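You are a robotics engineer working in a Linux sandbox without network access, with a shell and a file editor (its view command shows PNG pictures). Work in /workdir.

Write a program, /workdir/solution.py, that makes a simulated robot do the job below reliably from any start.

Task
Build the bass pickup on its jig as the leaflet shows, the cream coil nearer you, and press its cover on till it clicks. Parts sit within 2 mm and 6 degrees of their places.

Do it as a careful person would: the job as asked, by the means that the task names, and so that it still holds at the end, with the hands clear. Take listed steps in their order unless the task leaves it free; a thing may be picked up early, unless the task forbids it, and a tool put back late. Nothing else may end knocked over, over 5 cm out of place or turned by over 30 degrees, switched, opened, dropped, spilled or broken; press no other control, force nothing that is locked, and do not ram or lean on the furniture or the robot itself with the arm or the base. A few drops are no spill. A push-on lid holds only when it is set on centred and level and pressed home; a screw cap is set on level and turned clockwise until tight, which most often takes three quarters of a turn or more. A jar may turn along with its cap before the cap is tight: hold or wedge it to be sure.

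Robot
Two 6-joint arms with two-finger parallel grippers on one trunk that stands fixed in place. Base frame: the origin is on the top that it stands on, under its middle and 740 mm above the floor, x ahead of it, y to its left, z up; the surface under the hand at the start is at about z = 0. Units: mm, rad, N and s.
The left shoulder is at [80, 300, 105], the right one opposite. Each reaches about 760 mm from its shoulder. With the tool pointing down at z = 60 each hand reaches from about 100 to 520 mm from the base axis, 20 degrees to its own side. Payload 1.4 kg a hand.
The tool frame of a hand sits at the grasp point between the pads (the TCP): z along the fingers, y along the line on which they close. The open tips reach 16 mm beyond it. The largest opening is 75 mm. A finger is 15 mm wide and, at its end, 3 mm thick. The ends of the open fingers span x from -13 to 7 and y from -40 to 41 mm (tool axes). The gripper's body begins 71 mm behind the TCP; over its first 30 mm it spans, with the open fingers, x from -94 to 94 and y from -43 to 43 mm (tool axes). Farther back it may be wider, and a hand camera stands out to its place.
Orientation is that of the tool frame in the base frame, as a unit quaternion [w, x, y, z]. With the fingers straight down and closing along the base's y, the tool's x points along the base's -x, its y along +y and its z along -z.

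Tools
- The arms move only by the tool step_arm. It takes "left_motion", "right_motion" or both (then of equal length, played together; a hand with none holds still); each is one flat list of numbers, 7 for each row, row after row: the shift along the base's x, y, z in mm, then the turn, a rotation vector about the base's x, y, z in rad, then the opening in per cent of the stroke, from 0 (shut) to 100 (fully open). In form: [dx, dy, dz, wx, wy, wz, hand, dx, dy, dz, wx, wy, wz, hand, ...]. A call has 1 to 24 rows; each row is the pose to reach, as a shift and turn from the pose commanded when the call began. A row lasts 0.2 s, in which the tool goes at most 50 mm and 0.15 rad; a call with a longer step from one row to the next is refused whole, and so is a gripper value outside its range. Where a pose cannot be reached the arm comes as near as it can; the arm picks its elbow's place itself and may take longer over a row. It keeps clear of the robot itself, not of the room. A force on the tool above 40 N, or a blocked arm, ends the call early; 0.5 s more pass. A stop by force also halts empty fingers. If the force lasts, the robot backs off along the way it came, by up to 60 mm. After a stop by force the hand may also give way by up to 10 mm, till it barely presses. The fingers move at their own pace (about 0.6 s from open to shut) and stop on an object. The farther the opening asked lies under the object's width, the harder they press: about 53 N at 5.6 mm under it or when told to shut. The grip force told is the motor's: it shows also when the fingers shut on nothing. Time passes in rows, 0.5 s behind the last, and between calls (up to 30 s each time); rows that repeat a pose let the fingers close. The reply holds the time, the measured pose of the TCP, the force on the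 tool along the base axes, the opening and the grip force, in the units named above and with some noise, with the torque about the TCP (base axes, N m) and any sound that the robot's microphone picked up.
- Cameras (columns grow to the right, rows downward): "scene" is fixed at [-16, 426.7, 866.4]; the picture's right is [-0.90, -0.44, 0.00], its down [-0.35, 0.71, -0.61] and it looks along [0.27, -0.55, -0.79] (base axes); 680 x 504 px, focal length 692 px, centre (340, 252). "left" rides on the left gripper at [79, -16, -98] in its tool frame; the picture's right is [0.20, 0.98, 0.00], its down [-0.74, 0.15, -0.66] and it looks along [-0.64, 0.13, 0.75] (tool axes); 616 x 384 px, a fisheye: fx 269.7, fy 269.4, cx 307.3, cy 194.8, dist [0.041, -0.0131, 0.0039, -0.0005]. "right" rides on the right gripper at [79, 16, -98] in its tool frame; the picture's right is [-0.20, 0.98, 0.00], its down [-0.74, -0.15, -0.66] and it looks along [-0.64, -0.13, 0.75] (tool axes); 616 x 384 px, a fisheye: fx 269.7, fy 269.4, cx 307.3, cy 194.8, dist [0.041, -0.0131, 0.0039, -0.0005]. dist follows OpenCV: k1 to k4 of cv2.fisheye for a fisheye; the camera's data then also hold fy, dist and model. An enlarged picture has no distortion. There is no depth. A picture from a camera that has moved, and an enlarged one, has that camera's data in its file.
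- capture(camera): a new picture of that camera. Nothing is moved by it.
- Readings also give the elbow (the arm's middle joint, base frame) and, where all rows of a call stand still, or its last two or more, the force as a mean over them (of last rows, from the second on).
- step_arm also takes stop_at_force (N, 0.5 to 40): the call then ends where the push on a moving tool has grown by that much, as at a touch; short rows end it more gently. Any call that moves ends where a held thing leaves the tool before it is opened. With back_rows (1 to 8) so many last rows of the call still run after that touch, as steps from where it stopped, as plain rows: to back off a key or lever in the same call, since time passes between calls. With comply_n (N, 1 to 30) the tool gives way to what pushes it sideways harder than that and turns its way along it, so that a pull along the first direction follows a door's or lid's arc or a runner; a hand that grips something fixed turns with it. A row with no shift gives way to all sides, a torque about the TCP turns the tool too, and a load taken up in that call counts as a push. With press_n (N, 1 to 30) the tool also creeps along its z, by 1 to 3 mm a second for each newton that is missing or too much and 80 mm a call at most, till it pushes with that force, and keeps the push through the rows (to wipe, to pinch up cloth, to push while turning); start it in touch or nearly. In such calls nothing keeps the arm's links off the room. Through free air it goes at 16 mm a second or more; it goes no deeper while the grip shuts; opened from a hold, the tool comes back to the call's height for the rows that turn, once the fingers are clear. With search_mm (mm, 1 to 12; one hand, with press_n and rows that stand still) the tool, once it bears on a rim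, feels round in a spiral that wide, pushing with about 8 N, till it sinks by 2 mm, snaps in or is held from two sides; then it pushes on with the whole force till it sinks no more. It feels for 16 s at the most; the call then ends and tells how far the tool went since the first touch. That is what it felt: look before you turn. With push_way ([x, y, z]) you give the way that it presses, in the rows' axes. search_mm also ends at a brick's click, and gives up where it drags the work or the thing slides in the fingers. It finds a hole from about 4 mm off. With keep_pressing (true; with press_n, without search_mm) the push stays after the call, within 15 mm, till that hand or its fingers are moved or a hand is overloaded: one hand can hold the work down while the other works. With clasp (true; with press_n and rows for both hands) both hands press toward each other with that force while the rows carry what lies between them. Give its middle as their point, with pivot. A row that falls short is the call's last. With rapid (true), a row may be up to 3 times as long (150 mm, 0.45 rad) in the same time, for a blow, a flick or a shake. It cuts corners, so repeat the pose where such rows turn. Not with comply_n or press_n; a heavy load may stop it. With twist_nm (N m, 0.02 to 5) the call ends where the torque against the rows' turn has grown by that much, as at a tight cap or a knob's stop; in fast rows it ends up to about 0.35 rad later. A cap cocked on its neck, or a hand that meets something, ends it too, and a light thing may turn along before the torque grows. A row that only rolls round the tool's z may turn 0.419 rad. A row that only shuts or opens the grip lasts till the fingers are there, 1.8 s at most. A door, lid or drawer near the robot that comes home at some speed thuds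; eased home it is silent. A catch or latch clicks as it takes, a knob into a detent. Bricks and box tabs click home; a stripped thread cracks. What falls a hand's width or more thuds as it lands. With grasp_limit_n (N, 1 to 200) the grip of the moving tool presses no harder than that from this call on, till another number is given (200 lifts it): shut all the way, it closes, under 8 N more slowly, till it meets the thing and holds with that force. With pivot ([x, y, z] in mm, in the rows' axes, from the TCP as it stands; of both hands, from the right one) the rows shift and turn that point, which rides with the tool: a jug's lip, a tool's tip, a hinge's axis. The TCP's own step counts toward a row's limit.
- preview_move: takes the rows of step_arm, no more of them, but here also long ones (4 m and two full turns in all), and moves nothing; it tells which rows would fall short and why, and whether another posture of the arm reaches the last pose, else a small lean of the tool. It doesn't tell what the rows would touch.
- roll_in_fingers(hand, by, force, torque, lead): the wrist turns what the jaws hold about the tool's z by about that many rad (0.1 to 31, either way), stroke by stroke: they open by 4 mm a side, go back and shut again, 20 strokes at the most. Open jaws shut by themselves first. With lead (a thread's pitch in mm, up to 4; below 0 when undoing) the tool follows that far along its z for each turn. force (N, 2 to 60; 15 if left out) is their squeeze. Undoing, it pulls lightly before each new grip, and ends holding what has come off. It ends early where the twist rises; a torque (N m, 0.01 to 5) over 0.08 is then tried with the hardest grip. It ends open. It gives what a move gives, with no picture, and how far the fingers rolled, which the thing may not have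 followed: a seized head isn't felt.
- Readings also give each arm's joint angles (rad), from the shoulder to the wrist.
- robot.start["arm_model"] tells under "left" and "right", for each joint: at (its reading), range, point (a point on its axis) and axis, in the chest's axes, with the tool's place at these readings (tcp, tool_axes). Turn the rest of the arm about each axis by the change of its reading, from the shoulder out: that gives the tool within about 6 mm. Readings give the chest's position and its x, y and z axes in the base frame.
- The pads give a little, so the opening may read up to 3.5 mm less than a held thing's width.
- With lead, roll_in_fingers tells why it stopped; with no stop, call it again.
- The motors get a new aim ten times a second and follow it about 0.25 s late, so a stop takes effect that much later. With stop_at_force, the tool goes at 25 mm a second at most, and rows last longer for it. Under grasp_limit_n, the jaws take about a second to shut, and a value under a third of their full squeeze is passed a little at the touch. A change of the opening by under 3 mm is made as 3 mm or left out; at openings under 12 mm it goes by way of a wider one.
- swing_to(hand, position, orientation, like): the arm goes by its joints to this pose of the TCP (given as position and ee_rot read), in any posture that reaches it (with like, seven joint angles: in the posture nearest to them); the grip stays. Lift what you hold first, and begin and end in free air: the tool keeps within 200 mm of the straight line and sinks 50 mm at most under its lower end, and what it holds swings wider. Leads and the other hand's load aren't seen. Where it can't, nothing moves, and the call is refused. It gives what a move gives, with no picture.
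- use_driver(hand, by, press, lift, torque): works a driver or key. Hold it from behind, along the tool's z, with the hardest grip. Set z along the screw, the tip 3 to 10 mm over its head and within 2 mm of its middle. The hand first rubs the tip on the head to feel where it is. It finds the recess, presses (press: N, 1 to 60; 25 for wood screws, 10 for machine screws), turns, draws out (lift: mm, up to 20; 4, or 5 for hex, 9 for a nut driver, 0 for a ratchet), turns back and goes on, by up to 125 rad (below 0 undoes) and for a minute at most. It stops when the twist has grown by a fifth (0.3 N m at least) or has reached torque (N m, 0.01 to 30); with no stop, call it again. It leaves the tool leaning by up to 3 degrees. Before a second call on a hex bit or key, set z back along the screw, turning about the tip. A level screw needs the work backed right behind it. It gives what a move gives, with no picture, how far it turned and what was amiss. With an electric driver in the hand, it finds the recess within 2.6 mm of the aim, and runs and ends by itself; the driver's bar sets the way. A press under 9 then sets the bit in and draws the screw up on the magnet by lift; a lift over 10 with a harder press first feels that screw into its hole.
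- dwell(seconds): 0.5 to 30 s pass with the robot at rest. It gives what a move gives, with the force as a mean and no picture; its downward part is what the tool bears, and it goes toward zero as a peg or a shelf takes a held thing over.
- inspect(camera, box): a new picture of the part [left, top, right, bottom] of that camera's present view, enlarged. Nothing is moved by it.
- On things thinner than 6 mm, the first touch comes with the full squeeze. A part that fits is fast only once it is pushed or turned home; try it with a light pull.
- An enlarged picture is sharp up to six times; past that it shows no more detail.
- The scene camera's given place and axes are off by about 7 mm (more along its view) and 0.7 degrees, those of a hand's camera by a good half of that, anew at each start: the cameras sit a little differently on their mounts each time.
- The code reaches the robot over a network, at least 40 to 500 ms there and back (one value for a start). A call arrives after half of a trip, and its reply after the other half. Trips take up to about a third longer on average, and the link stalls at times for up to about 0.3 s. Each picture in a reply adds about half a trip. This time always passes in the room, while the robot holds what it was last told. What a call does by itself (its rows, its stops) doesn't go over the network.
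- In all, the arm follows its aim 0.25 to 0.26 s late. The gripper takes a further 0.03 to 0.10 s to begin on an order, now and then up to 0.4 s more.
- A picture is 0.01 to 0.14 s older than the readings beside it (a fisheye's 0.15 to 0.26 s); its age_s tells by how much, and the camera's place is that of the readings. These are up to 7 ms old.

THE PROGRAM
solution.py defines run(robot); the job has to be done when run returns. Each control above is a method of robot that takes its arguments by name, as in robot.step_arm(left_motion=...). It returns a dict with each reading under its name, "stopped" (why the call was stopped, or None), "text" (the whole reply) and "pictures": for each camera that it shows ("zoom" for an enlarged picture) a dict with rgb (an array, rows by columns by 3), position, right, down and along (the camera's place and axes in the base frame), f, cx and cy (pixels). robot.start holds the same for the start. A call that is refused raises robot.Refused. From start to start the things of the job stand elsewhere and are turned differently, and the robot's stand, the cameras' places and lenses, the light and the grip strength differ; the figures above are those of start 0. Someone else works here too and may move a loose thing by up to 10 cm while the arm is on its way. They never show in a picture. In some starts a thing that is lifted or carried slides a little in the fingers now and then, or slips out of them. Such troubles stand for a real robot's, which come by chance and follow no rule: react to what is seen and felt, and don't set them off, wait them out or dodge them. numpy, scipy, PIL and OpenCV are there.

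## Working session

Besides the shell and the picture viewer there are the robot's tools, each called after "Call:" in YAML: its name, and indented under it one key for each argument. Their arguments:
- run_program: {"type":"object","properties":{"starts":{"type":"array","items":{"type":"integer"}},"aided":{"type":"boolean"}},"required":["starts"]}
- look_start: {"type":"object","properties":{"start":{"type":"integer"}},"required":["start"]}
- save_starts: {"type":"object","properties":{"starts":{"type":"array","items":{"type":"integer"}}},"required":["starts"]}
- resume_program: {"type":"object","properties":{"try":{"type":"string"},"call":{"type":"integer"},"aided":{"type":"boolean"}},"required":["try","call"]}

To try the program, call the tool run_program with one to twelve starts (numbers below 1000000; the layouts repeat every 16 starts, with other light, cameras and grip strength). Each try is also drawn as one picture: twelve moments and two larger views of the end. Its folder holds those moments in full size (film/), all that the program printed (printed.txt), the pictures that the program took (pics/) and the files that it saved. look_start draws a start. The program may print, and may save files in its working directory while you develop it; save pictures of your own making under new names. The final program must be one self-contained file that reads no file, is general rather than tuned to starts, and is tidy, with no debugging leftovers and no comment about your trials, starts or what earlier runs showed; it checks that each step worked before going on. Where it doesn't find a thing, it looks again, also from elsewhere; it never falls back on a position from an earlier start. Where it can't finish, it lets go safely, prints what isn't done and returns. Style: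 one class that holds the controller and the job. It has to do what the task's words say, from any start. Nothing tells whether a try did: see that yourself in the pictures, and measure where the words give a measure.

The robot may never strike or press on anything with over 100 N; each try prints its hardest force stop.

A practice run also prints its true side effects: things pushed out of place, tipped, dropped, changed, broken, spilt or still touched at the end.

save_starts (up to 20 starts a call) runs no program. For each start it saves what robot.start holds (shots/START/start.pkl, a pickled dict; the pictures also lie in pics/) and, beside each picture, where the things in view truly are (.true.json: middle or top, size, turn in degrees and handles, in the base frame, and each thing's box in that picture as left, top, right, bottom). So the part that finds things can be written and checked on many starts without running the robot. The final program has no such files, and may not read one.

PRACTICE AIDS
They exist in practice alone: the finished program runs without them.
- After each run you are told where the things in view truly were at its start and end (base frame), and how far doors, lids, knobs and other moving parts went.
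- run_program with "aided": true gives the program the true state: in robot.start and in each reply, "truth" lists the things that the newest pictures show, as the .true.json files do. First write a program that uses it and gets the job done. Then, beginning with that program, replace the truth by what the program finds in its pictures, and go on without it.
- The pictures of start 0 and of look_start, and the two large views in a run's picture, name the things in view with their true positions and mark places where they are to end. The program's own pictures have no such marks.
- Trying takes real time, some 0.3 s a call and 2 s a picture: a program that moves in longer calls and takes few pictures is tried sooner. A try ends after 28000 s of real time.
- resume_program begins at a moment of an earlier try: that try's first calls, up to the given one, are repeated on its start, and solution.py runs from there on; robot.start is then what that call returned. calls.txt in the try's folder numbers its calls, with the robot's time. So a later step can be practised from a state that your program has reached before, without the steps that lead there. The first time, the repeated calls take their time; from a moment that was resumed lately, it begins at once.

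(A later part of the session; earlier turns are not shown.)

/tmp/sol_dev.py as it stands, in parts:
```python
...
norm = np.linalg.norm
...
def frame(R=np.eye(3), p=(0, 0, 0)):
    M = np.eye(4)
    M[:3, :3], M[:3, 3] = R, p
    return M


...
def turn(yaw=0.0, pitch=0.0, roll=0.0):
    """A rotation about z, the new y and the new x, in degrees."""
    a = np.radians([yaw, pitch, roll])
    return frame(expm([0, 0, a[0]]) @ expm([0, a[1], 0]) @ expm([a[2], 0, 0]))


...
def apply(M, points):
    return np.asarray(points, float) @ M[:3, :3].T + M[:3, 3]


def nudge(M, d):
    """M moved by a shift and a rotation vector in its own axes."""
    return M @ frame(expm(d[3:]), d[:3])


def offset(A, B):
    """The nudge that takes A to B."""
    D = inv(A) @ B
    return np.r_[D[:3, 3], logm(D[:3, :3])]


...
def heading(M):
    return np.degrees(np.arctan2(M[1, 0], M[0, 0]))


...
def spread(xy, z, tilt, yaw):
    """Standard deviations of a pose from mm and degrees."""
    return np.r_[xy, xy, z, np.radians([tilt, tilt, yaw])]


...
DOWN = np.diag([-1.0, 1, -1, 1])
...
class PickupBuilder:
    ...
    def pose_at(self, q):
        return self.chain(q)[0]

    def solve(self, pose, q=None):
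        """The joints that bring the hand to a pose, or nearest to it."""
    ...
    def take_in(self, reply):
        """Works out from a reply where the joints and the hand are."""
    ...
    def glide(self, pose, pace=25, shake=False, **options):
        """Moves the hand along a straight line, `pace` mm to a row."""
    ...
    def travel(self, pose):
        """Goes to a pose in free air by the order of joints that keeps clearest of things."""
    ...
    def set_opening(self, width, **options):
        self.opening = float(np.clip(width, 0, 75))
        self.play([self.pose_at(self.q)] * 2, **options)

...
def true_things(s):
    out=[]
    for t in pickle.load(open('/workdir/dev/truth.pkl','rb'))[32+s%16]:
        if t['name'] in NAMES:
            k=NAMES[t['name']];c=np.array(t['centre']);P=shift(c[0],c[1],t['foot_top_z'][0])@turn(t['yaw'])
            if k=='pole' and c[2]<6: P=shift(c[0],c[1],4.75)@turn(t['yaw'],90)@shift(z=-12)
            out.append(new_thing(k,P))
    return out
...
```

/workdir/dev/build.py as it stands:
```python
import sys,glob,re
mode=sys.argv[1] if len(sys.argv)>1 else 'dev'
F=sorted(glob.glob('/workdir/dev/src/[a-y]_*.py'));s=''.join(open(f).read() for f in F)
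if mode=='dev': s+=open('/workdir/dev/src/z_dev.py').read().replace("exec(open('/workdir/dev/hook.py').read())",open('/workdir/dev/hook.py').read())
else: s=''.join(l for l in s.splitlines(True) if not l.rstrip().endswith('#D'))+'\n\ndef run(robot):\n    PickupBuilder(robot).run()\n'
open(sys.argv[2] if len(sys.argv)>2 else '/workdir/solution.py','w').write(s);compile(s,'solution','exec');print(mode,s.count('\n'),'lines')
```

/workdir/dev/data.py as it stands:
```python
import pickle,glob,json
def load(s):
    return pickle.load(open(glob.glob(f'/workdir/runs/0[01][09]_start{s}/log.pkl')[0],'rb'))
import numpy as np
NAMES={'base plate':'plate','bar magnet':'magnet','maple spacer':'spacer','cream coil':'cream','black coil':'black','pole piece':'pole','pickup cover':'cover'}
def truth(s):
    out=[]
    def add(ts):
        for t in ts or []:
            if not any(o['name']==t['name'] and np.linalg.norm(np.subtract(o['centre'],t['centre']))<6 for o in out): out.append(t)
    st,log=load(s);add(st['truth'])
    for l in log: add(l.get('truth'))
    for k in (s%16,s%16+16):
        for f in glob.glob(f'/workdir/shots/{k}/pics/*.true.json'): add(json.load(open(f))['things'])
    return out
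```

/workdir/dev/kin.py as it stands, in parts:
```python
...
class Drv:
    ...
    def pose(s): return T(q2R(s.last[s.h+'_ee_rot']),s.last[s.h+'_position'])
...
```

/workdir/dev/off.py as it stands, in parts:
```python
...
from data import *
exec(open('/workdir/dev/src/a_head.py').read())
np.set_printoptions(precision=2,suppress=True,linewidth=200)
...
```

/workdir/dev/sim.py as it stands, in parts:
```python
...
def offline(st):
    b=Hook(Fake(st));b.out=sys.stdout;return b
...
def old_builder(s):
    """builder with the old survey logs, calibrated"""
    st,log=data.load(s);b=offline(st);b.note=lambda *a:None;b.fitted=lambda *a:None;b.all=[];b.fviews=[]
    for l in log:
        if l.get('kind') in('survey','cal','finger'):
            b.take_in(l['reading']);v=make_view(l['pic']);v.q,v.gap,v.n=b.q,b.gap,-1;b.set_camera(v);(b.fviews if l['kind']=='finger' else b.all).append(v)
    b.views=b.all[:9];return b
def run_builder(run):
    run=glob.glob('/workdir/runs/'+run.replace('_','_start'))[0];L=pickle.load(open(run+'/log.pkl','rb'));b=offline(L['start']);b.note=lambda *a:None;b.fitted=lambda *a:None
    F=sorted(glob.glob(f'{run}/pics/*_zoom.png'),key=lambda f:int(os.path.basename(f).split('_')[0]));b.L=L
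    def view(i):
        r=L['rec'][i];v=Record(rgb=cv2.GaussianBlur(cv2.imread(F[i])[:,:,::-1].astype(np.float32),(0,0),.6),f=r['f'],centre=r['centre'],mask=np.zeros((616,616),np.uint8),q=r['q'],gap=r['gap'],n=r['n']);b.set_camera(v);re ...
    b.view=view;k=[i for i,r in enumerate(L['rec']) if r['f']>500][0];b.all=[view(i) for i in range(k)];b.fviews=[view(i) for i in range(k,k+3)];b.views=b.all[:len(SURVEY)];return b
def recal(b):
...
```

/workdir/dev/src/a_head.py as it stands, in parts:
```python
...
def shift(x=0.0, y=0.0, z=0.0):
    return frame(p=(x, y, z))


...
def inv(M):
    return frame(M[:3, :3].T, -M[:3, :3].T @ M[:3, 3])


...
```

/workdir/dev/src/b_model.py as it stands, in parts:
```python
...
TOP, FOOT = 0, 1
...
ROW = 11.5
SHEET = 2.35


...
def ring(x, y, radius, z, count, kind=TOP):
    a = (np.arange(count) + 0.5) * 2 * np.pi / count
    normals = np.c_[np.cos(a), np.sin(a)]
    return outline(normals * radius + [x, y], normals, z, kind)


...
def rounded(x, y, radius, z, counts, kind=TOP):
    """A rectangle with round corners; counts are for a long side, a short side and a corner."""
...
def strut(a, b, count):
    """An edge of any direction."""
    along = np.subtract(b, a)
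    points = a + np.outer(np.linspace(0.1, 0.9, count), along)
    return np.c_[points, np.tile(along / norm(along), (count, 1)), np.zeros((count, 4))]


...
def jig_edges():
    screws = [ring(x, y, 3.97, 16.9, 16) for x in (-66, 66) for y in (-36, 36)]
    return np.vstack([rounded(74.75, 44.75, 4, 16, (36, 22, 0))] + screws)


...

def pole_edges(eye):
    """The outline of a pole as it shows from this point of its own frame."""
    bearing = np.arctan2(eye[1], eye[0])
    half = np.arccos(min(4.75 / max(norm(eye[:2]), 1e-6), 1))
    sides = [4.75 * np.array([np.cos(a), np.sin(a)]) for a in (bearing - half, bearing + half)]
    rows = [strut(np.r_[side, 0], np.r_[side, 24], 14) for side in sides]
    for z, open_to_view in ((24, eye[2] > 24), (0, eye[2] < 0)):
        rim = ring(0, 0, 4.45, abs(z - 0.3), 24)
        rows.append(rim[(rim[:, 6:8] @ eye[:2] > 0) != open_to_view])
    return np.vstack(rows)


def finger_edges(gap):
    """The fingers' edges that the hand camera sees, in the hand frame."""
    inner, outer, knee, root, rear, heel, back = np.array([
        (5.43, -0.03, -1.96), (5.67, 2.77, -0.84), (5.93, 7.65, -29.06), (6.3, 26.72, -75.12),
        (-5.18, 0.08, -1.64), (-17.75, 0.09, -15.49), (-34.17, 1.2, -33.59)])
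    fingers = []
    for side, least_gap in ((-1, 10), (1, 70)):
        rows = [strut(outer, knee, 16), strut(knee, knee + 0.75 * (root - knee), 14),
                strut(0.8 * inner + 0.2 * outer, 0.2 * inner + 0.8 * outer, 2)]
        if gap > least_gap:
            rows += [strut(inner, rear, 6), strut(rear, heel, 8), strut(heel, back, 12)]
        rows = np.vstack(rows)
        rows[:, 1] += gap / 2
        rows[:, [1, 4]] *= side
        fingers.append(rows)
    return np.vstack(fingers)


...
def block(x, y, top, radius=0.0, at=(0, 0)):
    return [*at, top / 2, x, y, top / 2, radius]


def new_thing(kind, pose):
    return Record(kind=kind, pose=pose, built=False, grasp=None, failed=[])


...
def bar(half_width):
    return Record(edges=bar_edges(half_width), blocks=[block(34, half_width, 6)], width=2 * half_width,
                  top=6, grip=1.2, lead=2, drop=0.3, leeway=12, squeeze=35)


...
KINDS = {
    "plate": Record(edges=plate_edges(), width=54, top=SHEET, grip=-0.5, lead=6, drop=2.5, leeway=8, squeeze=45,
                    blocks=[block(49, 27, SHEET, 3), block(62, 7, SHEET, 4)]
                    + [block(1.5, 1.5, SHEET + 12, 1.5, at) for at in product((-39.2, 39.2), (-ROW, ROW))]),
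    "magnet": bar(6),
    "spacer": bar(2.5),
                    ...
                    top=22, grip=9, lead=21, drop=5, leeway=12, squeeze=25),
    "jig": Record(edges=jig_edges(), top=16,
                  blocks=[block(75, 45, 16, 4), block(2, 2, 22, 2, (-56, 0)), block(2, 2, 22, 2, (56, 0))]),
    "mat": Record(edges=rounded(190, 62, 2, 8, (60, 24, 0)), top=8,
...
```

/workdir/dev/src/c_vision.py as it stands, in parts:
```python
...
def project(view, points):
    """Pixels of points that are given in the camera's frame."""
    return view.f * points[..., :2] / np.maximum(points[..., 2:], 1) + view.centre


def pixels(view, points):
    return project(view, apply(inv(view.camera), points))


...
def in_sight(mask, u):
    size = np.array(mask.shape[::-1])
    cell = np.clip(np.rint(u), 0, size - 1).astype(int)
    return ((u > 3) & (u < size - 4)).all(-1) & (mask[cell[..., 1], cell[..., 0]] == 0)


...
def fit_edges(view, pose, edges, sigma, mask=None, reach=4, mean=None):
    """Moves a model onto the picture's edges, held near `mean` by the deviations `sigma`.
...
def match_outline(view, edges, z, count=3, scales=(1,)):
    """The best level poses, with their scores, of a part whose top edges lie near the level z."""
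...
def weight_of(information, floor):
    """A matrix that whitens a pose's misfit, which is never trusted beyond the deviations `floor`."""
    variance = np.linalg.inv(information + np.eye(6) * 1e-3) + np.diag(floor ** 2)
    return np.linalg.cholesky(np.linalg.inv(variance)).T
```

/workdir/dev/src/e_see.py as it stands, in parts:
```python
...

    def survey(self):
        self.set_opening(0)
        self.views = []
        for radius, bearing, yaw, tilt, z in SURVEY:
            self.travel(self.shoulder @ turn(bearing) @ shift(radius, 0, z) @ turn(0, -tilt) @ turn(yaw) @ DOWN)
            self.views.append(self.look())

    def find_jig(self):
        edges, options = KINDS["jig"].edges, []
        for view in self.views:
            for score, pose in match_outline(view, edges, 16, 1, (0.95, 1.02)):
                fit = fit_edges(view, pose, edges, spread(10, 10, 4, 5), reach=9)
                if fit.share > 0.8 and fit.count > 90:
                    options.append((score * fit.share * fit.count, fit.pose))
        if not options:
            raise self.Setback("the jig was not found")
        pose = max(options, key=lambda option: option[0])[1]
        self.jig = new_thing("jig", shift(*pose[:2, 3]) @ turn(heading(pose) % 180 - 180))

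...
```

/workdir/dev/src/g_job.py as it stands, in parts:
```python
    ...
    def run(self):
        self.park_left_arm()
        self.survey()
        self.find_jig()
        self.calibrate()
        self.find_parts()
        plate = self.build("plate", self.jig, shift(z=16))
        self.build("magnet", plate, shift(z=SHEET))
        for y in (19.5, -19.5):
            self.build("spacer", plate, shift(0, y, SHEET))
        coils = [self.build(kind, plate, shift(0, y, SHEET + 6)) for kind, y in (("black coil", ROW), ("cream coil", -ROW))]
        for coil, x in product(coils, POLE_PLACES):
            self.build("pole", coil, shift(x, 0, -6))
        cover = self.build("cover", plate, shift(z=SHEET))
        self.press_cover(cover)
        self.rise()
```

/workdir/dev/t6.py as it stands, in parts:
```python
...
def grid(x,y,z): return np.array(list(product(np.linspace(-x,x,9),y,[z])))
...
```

View /workdir/v/s.png

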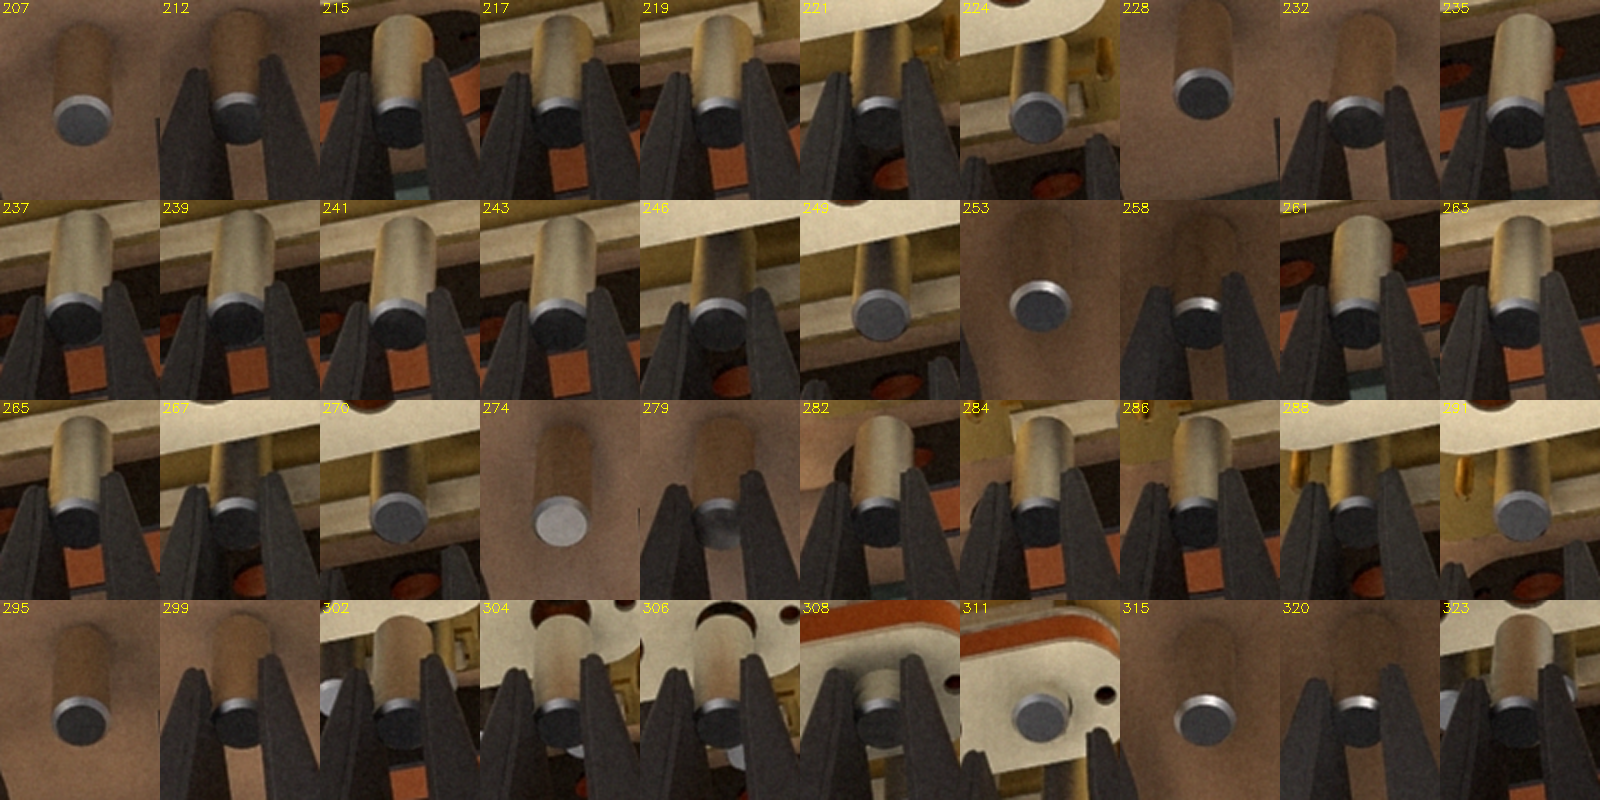

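```bash
cd /workdir; cat > dev/servo.py <<'E'
import sys,re,glob,pickle
exec(open('/workdir/dev/src/a_head.py').read());np.set_printoptions(precision=2,suppress=True,linewidth=200)
A=[]
for a in sys.argv[1:]:
  if a[0]=='-': continue
  for run in glob.glob('/workdir/runs/'+a.replace('_','_start')):
    L=pickle.load(open(run+'/log.pkl','rb'));R={r['n']:r for r in L['rec']};prev=None
    for l in open(run+'/notes.txt'):
        m=re.match(r'(\d+) aim \[(.*)\]',l)
        if '==' in l: prev=None
        if not m: continue
        e=np.array(m[2].split(),float);r=R[int(m[1])];H=r['camera']@inv(L['mount']);f=[f for f in r['fits'] if f[0]=='build'][0];V=inv(f[3]@inv(shift(*H[:3,3])))@H
        J=L['jig'][:3,:3].T
        if prev is not None and prev[0][2]<30 and abs(prev[0][2]-e[2])<3:
            want=-prev[0][:2]*np.sign(1);row=np.r_[(J@(H[:3,3]-prev[1][:3,3]))[:2],(J@(V[:3,3]-prev[2][:3,3]))[:2]];A.append(np.r_[prev[0][:2],e[:2],row])
            if '-v' in sys.argv: print(m[1],'err',prev[0][:2],'->',e[:2],'read',row[:2],'vis',row[2:],'dq',(r['q']-prev[3])*1000)
        prev=(e,H,V,r['q'])
A=np.array(A);print(len(A),'rms before',A[:,:2].std(0),'after',A[:,2:4].std(0),'vis-read',(A[:,6:]-A[:,4:6]).std(0),'gain',-(A[:,:2]*(A[:,2:4]-A[:,:2])).sum()/(A[:,:2]**2).sum())
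E
python3 dev/servo.py 013_49 -v
```

```text
61 err [ 0.67 -0.25] -> [ 0.95 -0.52] read [0.02 0.47] vis [-0.27  0.29] dq [-1.5   3.31 -3.92  2.6  -0.03  1.3 ]
63 err [ 0.95 -0.52] -> [1.12 0.14] read [-0.63 -1.02] vis [-0.19 -0.68] dq [ 7.37 -2.09  1.1   0.91  4.12  0.22]
85 err [ 0.45 -0.33] -> [0.24 0.04] read [ 0.63 -0.49] vis [ 0.22 -0.37] dq [-3.52 -2.83  5.84 -3.1  -6.2  -9.07]
108 err [1.4  0.29] -> [-0.09  0.86] read [ 1.34 -0.41] vis [ 0.89 -0.62] dq [-3.94  3.31  1.05  1.69 -1.93  1.72]
110 err [-0.09  0.86] -> [ 0.13 -1.41] read [-0.86  1.88] vis [-0.25  2.31] dq [ 10.74  21.39 -25.99  18.54  24.29  24.79]
112 err [ 0.13 -1.41] -> [-0.14  0.14] read [ 0.43 -1.4 ] vis [ 0.27 -1.55] dq [ 5.13  1.32  2.26  2.48  3.98 -0.47]
137 err [-1.07 -0.95] -> [ 0.78 -0.3 ] read [-1.61 -0.92] vis [-1.83 -0.64] dq [ 0.06  0.68 -2.42  0.86 -9.98 -2.68]
139 err [ 0.78 -0.3 ] -> [-0.21 -0.08] read [1.28 0.06] vis [ 0.98 -0.23] dq [ 0.87  8.04 -1.89  4.34  5.08 -4.85]
165 err [3.27 0.82] -> [3.32 0.8 ] read [ 0.1 -0. ] vis [ 0.04 -0.  ] dq [-0.37 -0.17  0.15  0.04 -0.01 -0.37]
167 err [3.32 0.8 ] -> [3.46 0.36] read [-0.25 -0.63] vis [ 0.19 -0.32] dq [-0.72 -1.78 -2.71  5.78 -3.83 -0.69]
193 err [ 0.17 -0.42] -> [-0.1  -0.46] read [0.48 0.25] vis [0.27 0.1 ] dq [-2.55 -0.1  -2.36  4.37 -2.21 -8.19]
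195 err [-0.1  -0.46] -> [-0.6   0.46] read [ 0.25 -0.94] vis [ 0.49 -0.85] dq [ 1.71  0.78 -0.8   4.   -0.2   1.7 ]
197 err [-0.6   0.46] -> [ 0.4  -0.73] read [-1.36  0.83] vis [-1.05  1.1 ] dq [ 5.71  2.39  0.13 -6.17  6.27  0.02]
219 err [ 0.01 -0.87] -> [-0.14  0.27] read [-1.51 -0.67] vis [-1.04 -0.21] dq [ 5.41  0.72 -4.95  3.05 -1.59 -6.59]
239 err [-1.24  0.91] -> [-0.81 -0.52] read [1.13 0.65] vis [1.35 0.39] dq [-1.87 -1.73  5.76 -6.18  3.93 -1.83]
241 err [-0.81 -0.52] -> [0.03 0.91] read [-1.13  0.68] vis [-1.31  0.86] dq [ 2.57 -0.39 -5.12  1.07  0.59 -1.4 ]
243 err [0.03 0.91] -> [-0.67 -0.18] read [ 1.48 -0.01] vis [ 1.   -0.59] dq [-3.42  5.08 -2.64  5.92  1.61  0.53]
265 err [1.7  1.28] -> [ 0.08 -0.12] read [ 1.53 -1.82] vis [ 1.45 -1.5 ] dq [-2.19 -0.87  1.15  7.61 -2.53 -6.21]
286 err [-0.04  1.92] -> [-0.3   0.15] read [ 2.03 -0.17] vis [ 1.82 -0.15] dq [-6.83  6.59 -3.97  8.2  -1.17 -4.94]
306 err [1.59 0.54] -> [-0.25  0.09] read [ 1.14 -1.32] vis [ 0.51 -1.71] dq [-3.99 -2.94  9.94 -4.8  -6.86 -6.04]
327 err [-0.77  0.2 ] -> [-0.13  0.76] read [0.02 1.05] vis [-0.39  0.68] dq [-4.94  2.83 -0.73 -2.83 -4.45 -4.91]
329 err [-0.13  0.76] -> [-0.52  0.42] read [ 0.34 -0.4 ] vis [ 0.29 -0.36] dq [ 0.88 -0.72  1.18  0.72  1.61  0.87]
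331 err [-0.52  0.42] -> [-0.6  -0.24] read [0.5  0.17] vis [ 0.57 -0.12] dq [-0.22 -4.19  1.95 -0.97  2.39 -0.21]
353 err [ 1.47 -1.3 ] -> [ 0.81 -0.04] read [-1.42 -0.79] vis [-1.35 -0.72] dq [ 7.1   2.8   1.73 -2.56  2.84 11.  ]
355 err [ 0.81 -0.04] -> [-1.41  0.  ] read [ 0.41 -1.26] vis [ 0.08 -1.52] dq [-0.4  -2.02  1.22  4.11 -2.21  3.91]
25 rms before [1.16 0.82] after [1.09 0.53] vis-read [0.33 0.28] gain 0.5853389050979492
```

```bash
cd /workdir; awk '/== spacer/,/== black/' runs/013_start49/notes.txt | grep -vE "  fit" | cut -c1-100;  awk '/== cream/,/== pole/' runs/013_start49/notes.txt | grep -vE "  fit" | cut -c1-100; grep -E " at " runs/013_start49/notes.txt | tail -16 | uniq | cut -c1-100; grep '!!' runs/013_start49/notes.txt | cut -d' ' -f3- | cut -c1-200 | sort | uniq -c | sort -rn | head -8
```

```text
90 == spacer [ 425.99 -133.76   14.57] 0.22
90 plan 0.59 0.22 -90.38 21.00 0.00
98 down [ 0.43  0.05 -0.14] [-2.2 -1.1 -0.2]
99 grip 3.90 36.30
99 grasp [-0.    0.36  0.    0.02  0.08  0.02]
104 aim [-1.06 -1.17 38.35  0.19  0.06 -0.56] 1.51
106 aim [ 1.4   0.29  6.59 -0.24 -0.16  0.61] 1.43
108 aim [-0.09  0.86  5.35  0.28 -1.71  0.47] 1.14
110 aim [ 0.13 -1.41  6.42 -0.17 -0.3  -0.44] 1.67
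112 aim [-0.14  0.14  5.98  0.03  0.23 -0.11] 0.21
113 !! stopped in row 4 (right hand): the force on the tool changed by as much as was asked; the com
113 at [-0.43  0.81  1.72  0.2   0.39 -0.11] 0.00 [-0.1 -0.3 -0.4]
114 at [-0.74  0.22  0.82 -0.13  0.4  -0.1 ] 0.00 [-1.   0.1  4.8]
115 at [-0.93  0.08  0.82  0.03  0.39 -0.27] 0.00 [0.4 0.5 4. ]
116 vis [-0.45  0.2   1.03 -0.06  0.38 -0.12]
119 SEAT [-0.18 -0.88 -0.15  0.22 -0.25 -0.48] 0.72 46
119 == spacer [ 457.78 -135.25   10.75] 0.44
119 plan 0.80 0.44 90.00 21.00 0.00
126 down [ 0.32  0.36 -0.69] [0.7 0.7 0.8]
127 down [ 0.35 -0.26 -2.78] [3.  1.8 0.5]
128 down [0.66 0.25 0.69] [-1.7  0.  -1.4]
129 grip 4.10 37.20
129 grasp [-0.02  0.29  0.    0.06  0.89 -0.06]
133 aim [ 0.38  0.38 37.61  0.33 -0.13  0.1 ] 0.44
135 aim [-1.07 -0.95  6.49 -0.52  0.13 -0.33] 1.15
137 aim [ 0.78 -0.3   6.55 -0.15 -0.3  -0.13] 0.79
139 aim [-0.21 -0.08  5.25  0.09  0.34  0.11] 0.22
140 !! stopped in row 4 (right hand): the force on the tool changed by as much as was asked; the com
140 at [-0.41  0.47  0.84 -0.07  0.18  0.11] 0.00 [-0.6 -1.2  0.1]
141 at [-0.56  0.37  0.46 -0.07  0.34  0.11] 0.00 [0.1 0.6 4.2]
141 at [-0.56  0.37  0.46 -0.07  0.34  0.11] 0.00 [0.1 0.6 4.2]
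142 vis [-0.88  0.41  0.77 -0.12  0.29  0.21]
145 SEAT [ 0.34 -0.12 -0.49 -0.04  0.02  0.18] 1.00 48
145 == black coil [131.9  -38.    -0.55] 0.74
175 == cream coil [290.39 -22.78  -0.59] 0.47
175 plan 1.70 0.47 164.02 38 3.15
182 down [ 0.21  0.78 -0.07] [-0.2  0.4  0.3]
183 down [ 0.1  -0.57 -1.77] [1.2 3.  0.1]
184 down [-0.01 -0.08 -0.69] [ 0.9  1.3 -1.2]
185 grip 20.40 31.90
185 grasp [ 0.05  1.06  0.    0.21 -0.26 -0.17]
189 aim [ 0.57  0.87 32.06  0.34  0.25  0.54] 1.29
191 aim [ 0.17 -0.42  9.7  -0.35 -0.14 -0.45] 0.76
193 aim [-0.1  -0.46 10.34 -0.08 -0.17 -0.15] 0.57
195 aim [-0.6   0.46 10.59  0.16 -0.08 -0.19] 0.64
197 aim [ 0.4  -0.73  9.91 -0.26  0.12  0.04] 0.77
199 at [-0.51  0.12  1.65 -0.02  0.2  -0.04] 2.80 [-0.2  1.   2.7]
199 at [-0.51  0.12  1.65 -0.02  0.2  -0.04] 2.80 [-0.2  1.   2.7]
200 vis [-0.32  0.42  1.89  0.1   0.5   0.16]
203 SEAT [ 0.41 -0.26  1.84  0.44 -1.6   0.02] 0.99 180
203 == pole [189. -58.   0.] 0.00
199 at [-0.51  0.12  1.65 -0.02  0.2  -0.04] 2.80 [-0.2  1.   2.7]
220 at [-0.44 -0.77  3.57  0.22 -0.07 -0.16] 5.00 [1.1 0.1 0.5]
245 at [-0.4   0.02  0.83  0.11 -0.07  0.04] 2.00 [ 0.5  0.6 -0.1]
266 at [-0.06 -0.49  0.93 -0.21  0.03  0.04] 3.00 [0.2 0.  1.2]
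287 at [-0.38 -0.32  1.61 -0.11 -0.07 -0.01] 3.00 [-0.6  0.3  1. ]
307 at [-1.44  0.35  4.36  0.15  0.21  0.19] 4.00 [0.  0.1 2.3]
333 at [-0.67  0.02  2.12 -0.01  0.42  0.07] 3.00 [0.5 0.1 2.8]
359 at [-0.77 -0.66 11.78 -0.26  0.16  0.09] 2.00 [-1.4 -1.8  0.4]
360 at [-1.29 -0.24 11.46  0.07  0.04  0.24] 2.00 [-0.2  0.5  4.9]
361 at [-2.14 -0.55 10.35  0.07  0.27  0.24] 2.00 [-1.  -0.2  3. ]
      3 stopped in row 4 (right hand): the force on the tool changed by as much as was asked; the commanded pose now lies on the row's line, as far along as the tool got stopped in row 4 (right hand): the for
      3 stopped in row 2 (right hand): the force on the tool changed by as much as was asked; the commanded pose now lies on the row's line, as far along as the tool got stopped in row 2 (right hand): the for
      1 stopped in row 8 (right hand): the force on the tool changed by as much as was asked; the commanded pose now lies on the row's line, as far along as the tool got stopped in row 8 (right hand): the for
      1 stopped in row 6 (right hand): the force on the tool changed by as much as was asked; the commanded pose now lies on the row's line, as far along as the tool got stopped in row 6 (right hand): the for
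      1 stopped in row 3 (right hand): the force on the tool changed by as much as was asked; the commanded pose now lies on the row's line, as far along as the tool got stopped in row 3 (right hand): the for
      1 None right hand out of reach, approached as far as the arm can: row 1 (row 1: joint 6 at its end (1 is at the shoulder); short by 6.0 mm and 0.017 rad)
      1 None right hand out of reach, approached as far as the arm can: row 1 (row 1: joint 6 at its end (1 is at the shoulder); short by 5.0 mm and 0.017 rad)
```

```bash
cd /workdir; cp dev/hook.py dev/hook_truth.py; cat > dev/hook.py <<'E'
class Hook(Dev):
    def run(s):
        s.set_opening(0)
        for at in (shift(265,-132,70)@turn(90)@DOWN,shift(450,-130,70)@turn(90)@DOWN):
            s.travel(at);s.glide(at,shake=True);aim=np.zeros(3);p0=s.hand[:3,3].copy();o=[]
            def mv(tag,d,n=1,hold=1,**kw):
                nonlocal aim
                rows=[np.r_[np.array(d)*min(k+1,n)/n,0,0,0,0] for k in range(n+hold)]
                s.take_in(s.robot.step_arm(right_motion=np.concatenate(rows).astype(float).tolist(),**kw));aim=aim+d;o.append('%s %s%s'%(tag,np.round(s.hand[:3,3]-p0-aim,1),'!' if s.reading['stopped'] else ''))
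            Z=[0,0,0]
            for kw in ({},{'stop_at_force':4}):
                mv('dn15',[0,0,-15],2,**kw);mv('0',Z,**kw);mv('0',Z);mv('u.7',[0,0,.7],**kw);mv('x.7',[.7,0,0],**kw);mv('dn6',[0,0,-6],2,**kw);mv('0',Z,**kw);mv('up',[-.7,0,20.3],2);mv('0',Z);print(*o);o=[]
            mv('dn15',[0,0,-15],2,4);s.take_in(s.robot.dwell(seconds=3));o.append('dwell %s'%np.round(s.hand[:3,3]-p0-aim,1));mv('dn6',[0,0,-6],6,1);mv('0',Z);print(*o)
E
python3 dev/build.py dev; python3 - <<'E'
import json,pickle,glob,os,numpy as np
run='/workdir/runs/013_start49';L=pickle.load(open(run+'/log.pkl','rb'))
exec(open('/workdir/dev/sim.py').read());b=offline(L['start'])
F=sorted(glob.glob(f'{run}/pics/*_zoom.json'),key=lambda f:int(os.path.basename(f).split('_')[0]))
D=np.array([np.array(json.load(open(f))['position'])-(b.pose_at(r['q'])@b.mount)[:3,3] for f,r in zip(F,L['rec'])]);print(D.mean(0),D.std(0),np.abs(D).max(0));print(json.load(open(F[20])))
E
```

```text
dev 1104 lines<stdin>:5: RuntimeWarning: Mean of empty slice.
numpy/_core/_methods.py:144: RuntimeWarning: invalid value encountered in scalar divide
  ret = ret.dtype.type(ret / rcount)
numpy/_core/_methods.py:222: RuntimeWarning: Degrees of freedom <= 0 for slice
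  ret = _var(a, axis=axis, dtype=dtype, out=out, ddof=ddof,
numpy/_core/_methods.py:180: RuntimeWarning: invalid value encountered in divide
  arrmean = um.true_divide(arrmean, div, out=arrmean,
numpy/_core/_methods.py:214: RuntimeWarning: invalid value encountered in scalar divide
  ret = ret.dtype.type(ret / rcount)
Traceback (most recent call last):
  File "<stdin>", line 5, in <module>
ValueError: zero-size array to reduction operation maximum which has no identity
```

Call:
run_program:
  starts: [49,56]

```text
start 49: the program ran to its end; ended at 78 s after 50 calls; force stops 0; side effects: none; picture: runs/014_start49/film.png
truly, at the start (base frame, mm): base plate middle [165.0, -193.0, 7.0], turned 61.0 degrees; bar magnet middle [374.0, -14.0, 18.0], turned -90.0 degrees; maple spacer middle [463.0, -132.0, 18.0], turned -90.0 degrees; maple spacer middle [429.0, -132.0, 18.0], turned -90.0 degrees; cream coil middle [294.0, -21.0, 7.0], turned -15.0 degrees; black coil middle [135.0, -39.0, 7.0], turned 60.0 degrees; pole piece middle [498.0, -358.0, 12.0], turned -159.0 degrees; pole piece middle [394.0, 81.0, 12.0], turned -177.0 degrees; pole piece middle [508.0, -114.0, 12.0], turned 28.0 degrees; pole piece middle [501.0, -215.0, 12.0], turned 53.0 degrees; pole piece middle [503.0, -183.0, 12.0], turned 107.0 degrees; pole piece middle [377.0, -354.0, 12.0], turned 8.0 degrees; pole piece middle [189.0, -58.0, 12.0], turned 77.0 degrees; pole piece middle [319.0, -273.0, 12.0], turned 10.0 degrees; pickup cover middle [190.0, -335.0, 11.0], turned -44.0 degrees; guitar polish bottle middle [399.0, -468.0, 45.0], turned -90.0 degrees
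truly, at the end (base frame, mm): base plate middle [165.0, -193.0, 7.0], turned 61.0 degrees; bar magnet middle [374.0, -14.0, 18.0], turned -90.0 degrees; maple spacer middle [463.0, -132.0, 18.0], turned -90.0 degrees; maple spacer middle [429.0, -132.0, 18.0], turned -90.0 degrees; cream coil middle [294.0, -21.0, 7.0], turned -15.0 degrees; black coil middle [135.0, -39.0, 7.0], turned 60.0 degrees; pole piece middle [498.0, -358.0, 12.0], turned -159.0 degrees; pole piece middle [394.0, 81.0, 12.0], turned -177.0 degrees; pole piece middle [508.0, -114.0, 12.0], turned 28.0 degrees; pole piece middle [501.0, -215.0, 12.0], turned 53.0 degrees; pole piece middle [503.0, -183.0, 12.0], turned 107.0 degrees; pole piece middle [377.0, -354.0, 12.0], turned 8.0 degrees; pole piece middle [189.0, -58.0, 12.0], turned 77.0 degrees; pole piece middle [319.0, -273.0, 12.0], turned 10.0 degrees; pickup cover middle [190.0, -335.0, 11.0], turned -44.0 degrees; pickup parts board middle [417.0, -132.0, 8.0], turned -90.0 degrees
dn15 [ 0.3 -0.6  1.2] 0 [ 0.3 -0.6  1.1] 0 [ 0.3 -0.7  1.1] u.7 [ 0.3 -0.7  0.3] x.7 [-0.5 -0.7  0.3] dn6 [-0.1 -0.3  1.3] 0 [-0.1 -0.3  1.3] up [ 0.5 -0.1 -0.5] 0 [ 0.5  0.  -0.5]
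dn15 [ 0.1 -0.9  1.7] 0 [ 0.1 -0.9  1.6] 0 [ 0.1 -1.   1.6] u.7 [-0.4 -0.5  0.6] x.7 [-1.1 -0.5  0.6] dn6 [ 0.  -0.3  0.6] 0 [ 0.  -0.4  0.6] up [ 0.1  0.2 -0.9] 0 [ 0.2  0.3 -0.8]
dn15 [-0.8 -1.   1. ] dwell [-0.9 -1.   0.9] dn6 [ 0.1 -0.8  1.5] 0 [-0.  -0.8  1.4]
dn15 [-1.  -0.9  0. ] 0 [-1.1 -0.9  0. ] 0 [-1.1 -0.9  0. ] u.7 [-0.8 -1.1 -0.3] x.7 [-1.4 -1.1 -0.3] dn6 [-0.  -0.7  1.8] 0 [-0.2 -0.8  1.1] up [ 1.  0. -0.] 0 [ 1.1  0.  -0. ]
dn15 [-0.8 -0.9 -0.7] 0 [-0.8 -0.9 -0.7] 0 [-0.8 -1.  -0.6] u.7 [-0.8 -0.8 -0.9] x.7 [-0.4 -0.7 -0.2] dn6 [-0.5 -0.3  1.1] 0 [-0.5 -0.4  1.1] up [ 0.5 -0.3 -0.1] 0 [ 0.5 -0.3 -0.1]
dn15 [-1.4 -0.6 -1.2] dwell [-1.5 -0.7 -1.1] dn6 [-0.7 -1.3  0.2] 0 [-0.7 -1.3  0.2]

start 56: the program ran to its end; ended at 72 s after 50 calls; force stops 0; side effects: none; picture: runs/014_start56/film.png
truly, at the start (base frame, mm): base plate middle [150.0, 15.0, 7.0], turned -56.0 degrees; bar magnet middle [374.0, -14.0, 18.0], turned -90.0 degrees; maple spacer middle [463.0, -132.0, 18.0], turned -90.0 degrees; maple spacer middle [429.0, -132.0, 18.0], turned -90.0 degrees; cream coil middle [241.0, 28.0, 7.0], turned -33.0 degrees; black coil middle [175.0, -79.0, 7.0], turned 29.0 degrees; pole piece middle [175.0, -140.0, 12.0], turned -127.0 degrees; pole piece middle [502.0, -302.0, 12.0], turned 126.0 degrees; pole piece middle [246.0, -267.0, 12.0], turned -49.0 degrees; pole piece middle [495.0, -80.0, 12.0], turned 32.0 degrees; pole piece middle [325.0, -245.0, 12.0], turned 10.0 degrees; pole piece middle [482.0, 73.0, 12.0], turned 46.0 degrees; pole piece middle [489.0, -21.0, 12.0], turned 100.0 degrees; pole piece middle [134.0, -207.0, 12.0], turned 131.0 degrees; pickup cover middle [187.0, -340.0, 11.0], turned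 174.0 degrees; guitar polish bottle middle [399.0, -468.0, 45.0], turned -90.0 degrees
truly, at the end (base frame, mm): base plate middle [150.0, 15.0, 7.0], turned -56.0 degrees; bar magnet middle [374.0, -14.0, 18.0], turned -90.0 degrees; maple spacer middle [463.0, -132.0, 18.0], turned -90.0 degrees; maple spacer middle [429.0, -132.0, 18.0], turned -90.0 degrees; cream coil middle [241.0, 28.0, 7.0], turned -33.0 degrees; black coil middle [175.0, -79.0, 7.0], turned 29.0 degrees; pole piece middle [175.0, -140.0, 12.0], turned -127.0 degrees; pole piece middle [502.0, -302.0, 12.0], turned 126.0 degrees; pole piece middle [246.0, -267.0, 12.0], turned -49.0 degrees; pole piece middle [495.0, -80.0, 12.0], turned 32.0 degrees; pole piece middle [325.0, -245.0, 12.0], turned 10.0 degrees; pole piece middle [482.0, 73.0, 12.0], turned 46.0 degrees; pole piece middle [489.0, -21.0, 12.0], turned 100.0 degrees; pole piece middle [134.0, -207.0, 12.0], turned 131.0 degrees; pickup cover middle [187.0, -340.0, 11.0], turned 174.0 degrees; pickup parts board middle [417.0, -132.0, 8.0], turned -90.0 degrees
dn15 [0.  0.  0.9] 0 [0.  0.  0.8] 0 [-0.1 -0.1  0.8] u.7 [-0.1 -0.1  0. ] x.7 [-0.6 -0.1  0.2] dn6 [0.2 0.2 1.1] 0 [0.2 0.2 1. ] up [ 1.3  1.  -1.2] 0 [ 1.3  1.  -1.1]
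dn15 [0.3 0.1 0.7] 0 [0.2 0.1 0.6] 0 [0.2 0.1 0.6] u.7 [ 0.4 -0.  -0.1] x.7 [-0.3 -0.  -0. ] dn6 [0.2 0.2 1.2] 0 [0.2 0.1 1.1] up [ 0.2  0.5 -1.2] 0 [ 0.2  0.5 -1.1]
dn15 [-0.1 -0.5  1.3] dwell [-0.2 -0.6  1.1] dn6 [ 0.4 -0.4  1.7] 0 [ 0.3 -0.4  1.7]
dn15 [-0.4 -0.3  0.3] 0 [-0.4 -0.3  0.3] 0 [-0.4 -0.3  0.3] u.7 [-0.3 -0.3 -0.3] x.7 [-0.3  0.2  0.4] dn6 [-0.7 -0.8  1.4] 0 [-0.7 -0.8  1.4] up [ 0.3 -0.2 -0.4] 0 [ 0.4 -0.2 -0.3]
dn15 [-0.3 -0.6 13.2]! 0 [ 1.   0.4 14.7] 0 [ 1.   0.4 14.7] u.7 [ 0.5 -0.1 14.7] x.7 [ 0.3  0.5 15.3] dn6 [-1.1 -0.7 15.9] 0 [-1.1 -0.7 15.8] up [-0.6 -0.6 14. ] 0 [-0.6 -0.6 14.1]
dn15 [-0.7 -0.5 16.1] dwell [-0.7 -0.5 16.1] dn6 [-0.2 -1.6 14.6] 0 [-0.2 -1.6 14.6]
```

```bash
cd /workdir; cp dev/hook_truth.py dev/hook.py; python3 - <<'E'
s=open('dev/src/b_model.py').read()
a=s.index('def pole_edges(eye):');b=s.index('def finger_edges')
s=s[:a]+'''def pole_edges(eye):
    """A pole as it shows from this point of its own frame. Its mirroring shaft counts for little."""
    bearing = np.arctan2(eye[1], eye[0])
    half = np.arccos(min(4.75 / max(norm(eye[:2]), 1e-6), 1))
    sides = [4.75 * np.array([np.cos(a), np.sin(a)]) for a in (bearing - half, bearing + half)]
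    faint, clear = [strut(np.r_[side, 0], np.r_[side, 24], 12) for side in sides], []
    for face, rim, in_view in ((24, 23.35, eye[2] > 24), (0, 0.65, eye[2] < 0)):
        near = ring(0, 0, 4.75, rim, 24)
        (clear if in_view else faint).append(near[near[:, 6:8] @ eye[:2] > 0])
        if in_view:
            clear.append(ring(0, 0, 4.1, face, 24))
    faint = np.vstack(faint)
    faint[:, 6:9], faint[:, 9] = eye / norm(eye), FOOT
    return np.vstack([faint] + clear)


'''+s[b:]
s=s.replace("SHEET = 2.35\n","SHEET = 2.2\nJIG = 18\n")
s=s.replace("ring(x, y, 3.97, 16.9, 16)","ring(x, y, 3.97, JIG + 0.9, 16)").replace("rounded(74.75, 44.75, 4, 16,","rounded(74.75, 44.75, 4, JIG,")
s=s.replace('''edges=jig_edges(), top=16,
                  blocks=[block(75, 45, 16, 4), block(2, 2, 22, 2, (-56, 0)), block(2, 2, 22, 2, (56, 0))]),''','''edges=jig_edges(),
                  blocks=[block(75, 45, JIG, 4)] + [block(2, 2, JIG + 6, 2, (x, 0)) for x in (-56, 56)]),''')
s=s.replace("top=6, grip=1.2","top=6, grip=2")
open('dev/src/b_model.py','w').write(s)
s=open('dev/src/e_see.py').read()
s=s.replace("match_outline(view, edges, 16, 1,","match_outline(view, edges, JIG, 1,")
s=s.replace('''    def survey(self):''','''    def locate(self, part, views, sigma, reach, least=0.5):
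        """Refines a part's pose from the views that show `least` of it; tells how well each agrees."""
        fits = []
        for view in views:
            edges = KINDS[part.kind].edges
            if in_sight(view.mask, pixels(view, apply(part.pose, edges[:, :3]))).mean() > least:
                fits.append(self.fit(view, part, sigma, reach))
        information, pull = np.diag(0.1 / sigma ** 2), np.zeros(6)
        for fit in fits:
            W = weight_of(4 * fit.information, self.slop) * (fit.share / max(f.share + 1e-6 for f in fits)) ** 4
            information, pull = information + W.T @ W, pull + W.T @ W @ offset(part.pose, fit.pose)
        part.pose = nudge(part.pose, np.linalg.solve(information, pull))
        return [fit.share for fit in fits if fit.count > 20]

    def survey(self):''').replace("self.slop","spread(0.3, 0.3, 0.2, 0.2)")
open('dev/src/e_see.py','w').write(s)
s=open('dev/src/g_job.py').read()
s=s.replace("self.jig, shift(z=16))","self.jig, shift(z=JIG))")
open('dev/src/g_job.py','w').write(s)
E
cat >> dev/src/c_vision.py <<'E'


def colour_at(view, points):
    """The middle colour of the points that are in sight."""
    u = pixels(view, points)
    cells = np.rint(u[in_sight(view.mask, u)]).astype(int)
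    return np.median(view.rgb[cells[:, 1], cells[:, 0]], axis=0) + 1 if len(cells) else np.full(3, np.nan)


def overhead(views, grid, feature):
    """A feature of the colours at a grid of points, from the views that look down on them most steeply."""
    total, weight = np.zeros(grid.shape[:2]), np.full(grid.shape[:2], 1e-3)
    for view in views:
        X = apply(inv(view.camera), grid)
        u = project(view, X).astype(np.float32)
        seen = cv2.GaussianBlur(cv2.erode(in_sight(view.mask, u).astype(np.float32), np.ones((9, 9))), (0, 0), 2)
        w = seen * ((view.camera[2, 3] - grid[..., 2]) / norm(X, axis=2)) ** 5
        total += w * cv2.remap(feature(view.rgb), u[..., 0], u[..., 1], cv2.INTER_LINEAR)
        weight += w
    return (total / weight).astype(np.float32), np.minimum(10 * weight, 1)


def stands_out(image, yaw, half):
    """How much brighter than all its sides a pole's end, or a stripe of this half length, is at each pixel."""
    x, y = np.meshgrid(np.arange(-22, 23), np.arange(-22, 23))
    along, across = x * np.cos(yaw) + y * np.sin(yaw), y * np.cos(yaw) - x * np.sin(yaw)
    beyond = np.abs(along) - half
    gap = np.hypot(np.maximum(beyond, 0), across)

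    def mean(region):
        return cv2.filter2D(image, -1, (region / region.sum()).astype(np.float32))

    ends = beyond > np.abs(across)
    sides = (ends & (along > 0), ends & (along < 0), ~ends & (across >= 0), ~ends & (across <= 0))
    around = np.array([mean(side & (gap > 6.5) & (gap < 9.5)) for side in sides])
    inside = np.minimum(mean((gap < 3.2) & (along >= 0)), mean((gap < 3.2) & (along <= 0)))
    return inside - (around.max(0) + around.mean(0)) / 2
E
cat > /tmp/f.py <<'E'
exec(open('/workdir/dev/sim.py').read())
out={}
for s in map(int,sys.argv[2:]):
    b=recal(old_builder(s)) if s<48 else recal(run_builder('013_%d'%s));T=true_things(s);V=b.views;R=[]
    wood=np.nanmedian([colour_at(v,apply(b.jig.pose,[(x,y,JIG) for x in range(-50,51,10) for y in range(-35,36,10)])) for v in b.all],0)
    for kind,level,scales,pts in (('plate',5,(1,1.05),[(x,y,2) for x in range(-40,41,8) for y in range(-20,21,8)]),('black coil',13,(1,),[(x,y,13) for x in range(-36,37,6) for y in(-8,8)]),('cover',22,(1,),[(x,y,22) for x in range(-40,41,8) for y in(-21,0,21)]),('magnet',21,(1,),[(x,y,6) for x in range(-28,29,7) for y in(-3,0,3)]),('spacer',21,(1,),[(x,0,6) for x in range(-28,29,4)])):
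        C=[]
        for v in V:
            for sc,P in match_outline(v,KINDS[kind].edges,level,4 if kind=='spacer' else 3,scales):
                if sc<.22: continue
                p=new_thing(kind,P);E=KINDS[kind].edges
                f=max([fit_edges(v,P@turn(0,a,r),E,spread(4,6,6 if kind=='plate' else 1,3),reach=4) for a,r in(((0,0),(0,12),(0,-12),(10,0),(-10,0)) if kind=='plate' else ((0,0),))],key=lambda f:f.share)
                if f.share>.55: C.append((sc*f.share,sc,f.pose,colour_at(v,apply(f.pose,pts))/wood))
        C.sort(key=lambda c:-c[0]);K=[]
        for c in C:
            if all(norm(c[2][:2,3]-k[2][:2,3])>12 for k in K): K.append(c)
        for c in K[:6]:
            p=new_thing(kind,c[2]);sh=b.locate(p,b.all,spread(3,4,3 if kind=='plate' else 1,2),4,.7)
            t=[t for t in T if t.kind.split()[-1]==kind.split()[-1] and norm(t.pose[:2,3]-p.pose[:2,3])<22 and abs((heading(t.pose)-heading(p.pose)+90)%180-90)<12]
            R.append((kind,t[0].kind if t else None,c[1],sh,c[3],p.pose,t[0].pose if t else None))
    out[s]=(R,wood,b.errors,b.mount,b.jig.pose)
pickle.dump(out,open(sys.argv[1],'wb'))
E
(python3 /tmp/f.py /tmp/f1.pkl 32 33 34 35 36 37 38 39 49 & python3 /tmp/f.py /tmp/f2.pkl 40 41 42 43 44 45 46 47 56; wait) 2>&1 | grep -v -i warn | tail
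cat > /tmp/g.py <<'E'
exec(open('/workdir/dev/sim.py').read())
O={**pickle.load(open('/tmp/f1.pkl','rb')),**pickle.load(open('/tmp/f2.pkl','rb'))}
print(np.array([o[1] for o in O.values()]).astype(int).tolist())
for kind,tk in(('plate','plate'),('black coil','black coil'),('black coil','cream coil'),('cover','cover'),('magnet','magnet'),('spacer','spacer')):
    T=[(s,r) for s,o in O.items() for r in o[0] if r[0]==kind and r[1]==tk];F=[(s,r) for s,o in O.items() for r in o[0] if r[0]==kind and r[1] is None]
    f=lambda r:np.r_[r[2],np.mean(r[3] or [0]),max(r[3] or [0]),len(r[3]),r[4].mean(),r[4][1]/r[4][0],r[4][2]/r[4][1],r[5][2,3]-(r[6][2,3] if r[6] is not None else 0)]
    A=np.array([f(r) for s,r in T]);print('==',tk,len(T),'missing',[s for s in O if sum(x==s for x,_ in T)<1+(kind=='spacer')]);print(' min',A.min(0),'\n med',np.median(A,0),'\n max',A.max(0))
    if tk!='cream coil':
        for s,r in sorted(F,key=lambda x:-x[1][2]*np.mean(x[1][3] or [0]))[:4]: print('  F',s,f(r),r[5][:2,3].astype(int))
E
python3 /tmp/g.py
```

```text
[[160, 122, 81], [207, 164, 118], [209, 162, 113], [203, 155, 105], [191, 143, 94], [189, 150, 107], [186, 147, 102], [160, 128, 94], [178, 133, 91], [166, 130, 88], [193, 147, 97], [177, 134, 87], [210, 153, 96], [145, 116, 80], [252, 198, 144], [255, 207, 149], [169, 140, 104], [193, 158, 112]]
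== plate 17 missing [36, 37, 43]
 min [0.3  0.53 0.68 2.   0.59 0.98 0.62 0.37] 
 med [0.56 0.94 0.96 4.   1.   1.06 0.71 1.58] 
 max [ 0.67  1.    1.    6.    1.41  1.26  0.93 12.05]
  F 43 [ 0.4   0.67  0.71  2.    0.42  1.27  1.5  14.02] [ 341 -426]
  F 42 [ 0.36  0.73  0.8   2.    0.52  1.27  1.44 16.59] [ 242 -354]
  F 44 [ 0.36  0.68  0.74  2.    0.38  1.3   1.5  15.51] [ 357 -345]
  F 38 [0.34 0.72 0.73 4.   0.9  1.76 1.87 2.75] [343 179]
== black coil 30 missing [34, 41]
 min [0.33 0.55 0.62 2.   0.3  1.22 1.32 0.34] 
 med [0.51 0.86 0.9  4.   0.5  1.28 1.46 2.07] 
 max [0.62 1.   1.   8.   0.69 1.32 1.49 4.46]
  F 39 [0.46 0.73 0.78 4.   0.46 1.27 1.47 1.85] [144  40]
  F 38 [0.41 0.76 0.81 6.   0.45 1.27 1.47 3.  ] [318  59]
  F 33 [0.43 0.71 0.78 4.   0.57 1.28 1.42 1.98] [120 -56]
  F 35 [0.4  0.67 0.73 5.   0.48 1.27 1.48 2.02] [308 101]
== cream coil 34 missing [32]
 min [ 0.38  0.52  0.57  2.    1.16  1.17  1.11 -4.55] 
 med [0.46 0.66 0.72 5.5  1.59 1.23 1.22 2.2 ] 
 max [ 0.67  1.    1.   11.    1.8   1.33  1.39  6.04]
== cover 40 missing []
 min [ 0.29  0.    0.    0.    0.32  1.21  1.33 -3.83] 
 med [ 0.4   0.76  0.83  3.    0.54  1.28  1.45 -0.48] 
 max [0.67 1.   1.   6.   0.69 1.3  1.54 3.74]
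  F 33 [ 0.35  0.81  0.82  2.    0.53  1.25  1.42 -0.15] [ 169 -325]
  F 42 [ 0.4   0.7   0.73  2.    0.61  1.27  1.39 -1.28] [ 223 -358]
  F 38 [0.38 0.7  0.7  2.   0.71 1.27 1.41 3.01] [  89 -114]
  F 56 [ 0.5   0.52  0.77  5.    0.32  1.28  1.42 -1.51] [ 637 -135]
== magnet 18 missing []
 min [ 0.53  0.75  0.99  6.    0.5   1.22  1.47 -0.84] 
 med [0.59 0.94 1.   7.   0.56 1.28 1.51 0.25] 
 max [0.63 0.99 1.   8.   0.63 1.31 1.57 1.92]
  F 38 [ 0.59  0.83  0.86  3.    1.51  1.25  1.37 15.06] [ 540 -301]
  F 42 [ 0.56  0.86  0.98  4.    1.56  1.25  1.39 16.63] [ 529 -283]
  F 38 [ 0.57  0.85  0.93  4.    1.44  1.25  1.38 13.62] [ 541 -283]
  F 38 [ 0.59  0.81  0.89  7.    0.7   1.12  0.99 11.89] [ 430 -130]
== spacer 36 missing []
 min [ 0.69  0.73  0.99  5.    1.15  1.13  1.04 -2.99] 
 med [ 0.75  0.92  1.    6.    1.38  1.16  1.1  -0.33] 
 max [0.79 1.   1.   8.   1.59 1.27 1.16 1.31]
  F 49 [ 0.7   0.93  0.95  2.    0.23  1.18  1.41 13.37] [ 143 -407]
  F 42 [ 0.68  0.92  0.92  1.    0.21  1.2   1.39 12.21] [ 495 -405]
  F 38 [ 0.69  0.91  0.97  4.    1.52  1.25  1.37 12.81] [ 549 -279]
  F 46 [ 0.7   0.89  0.92  2.    0.25  1.16  1.34 14.45] [ 510 -402]
```

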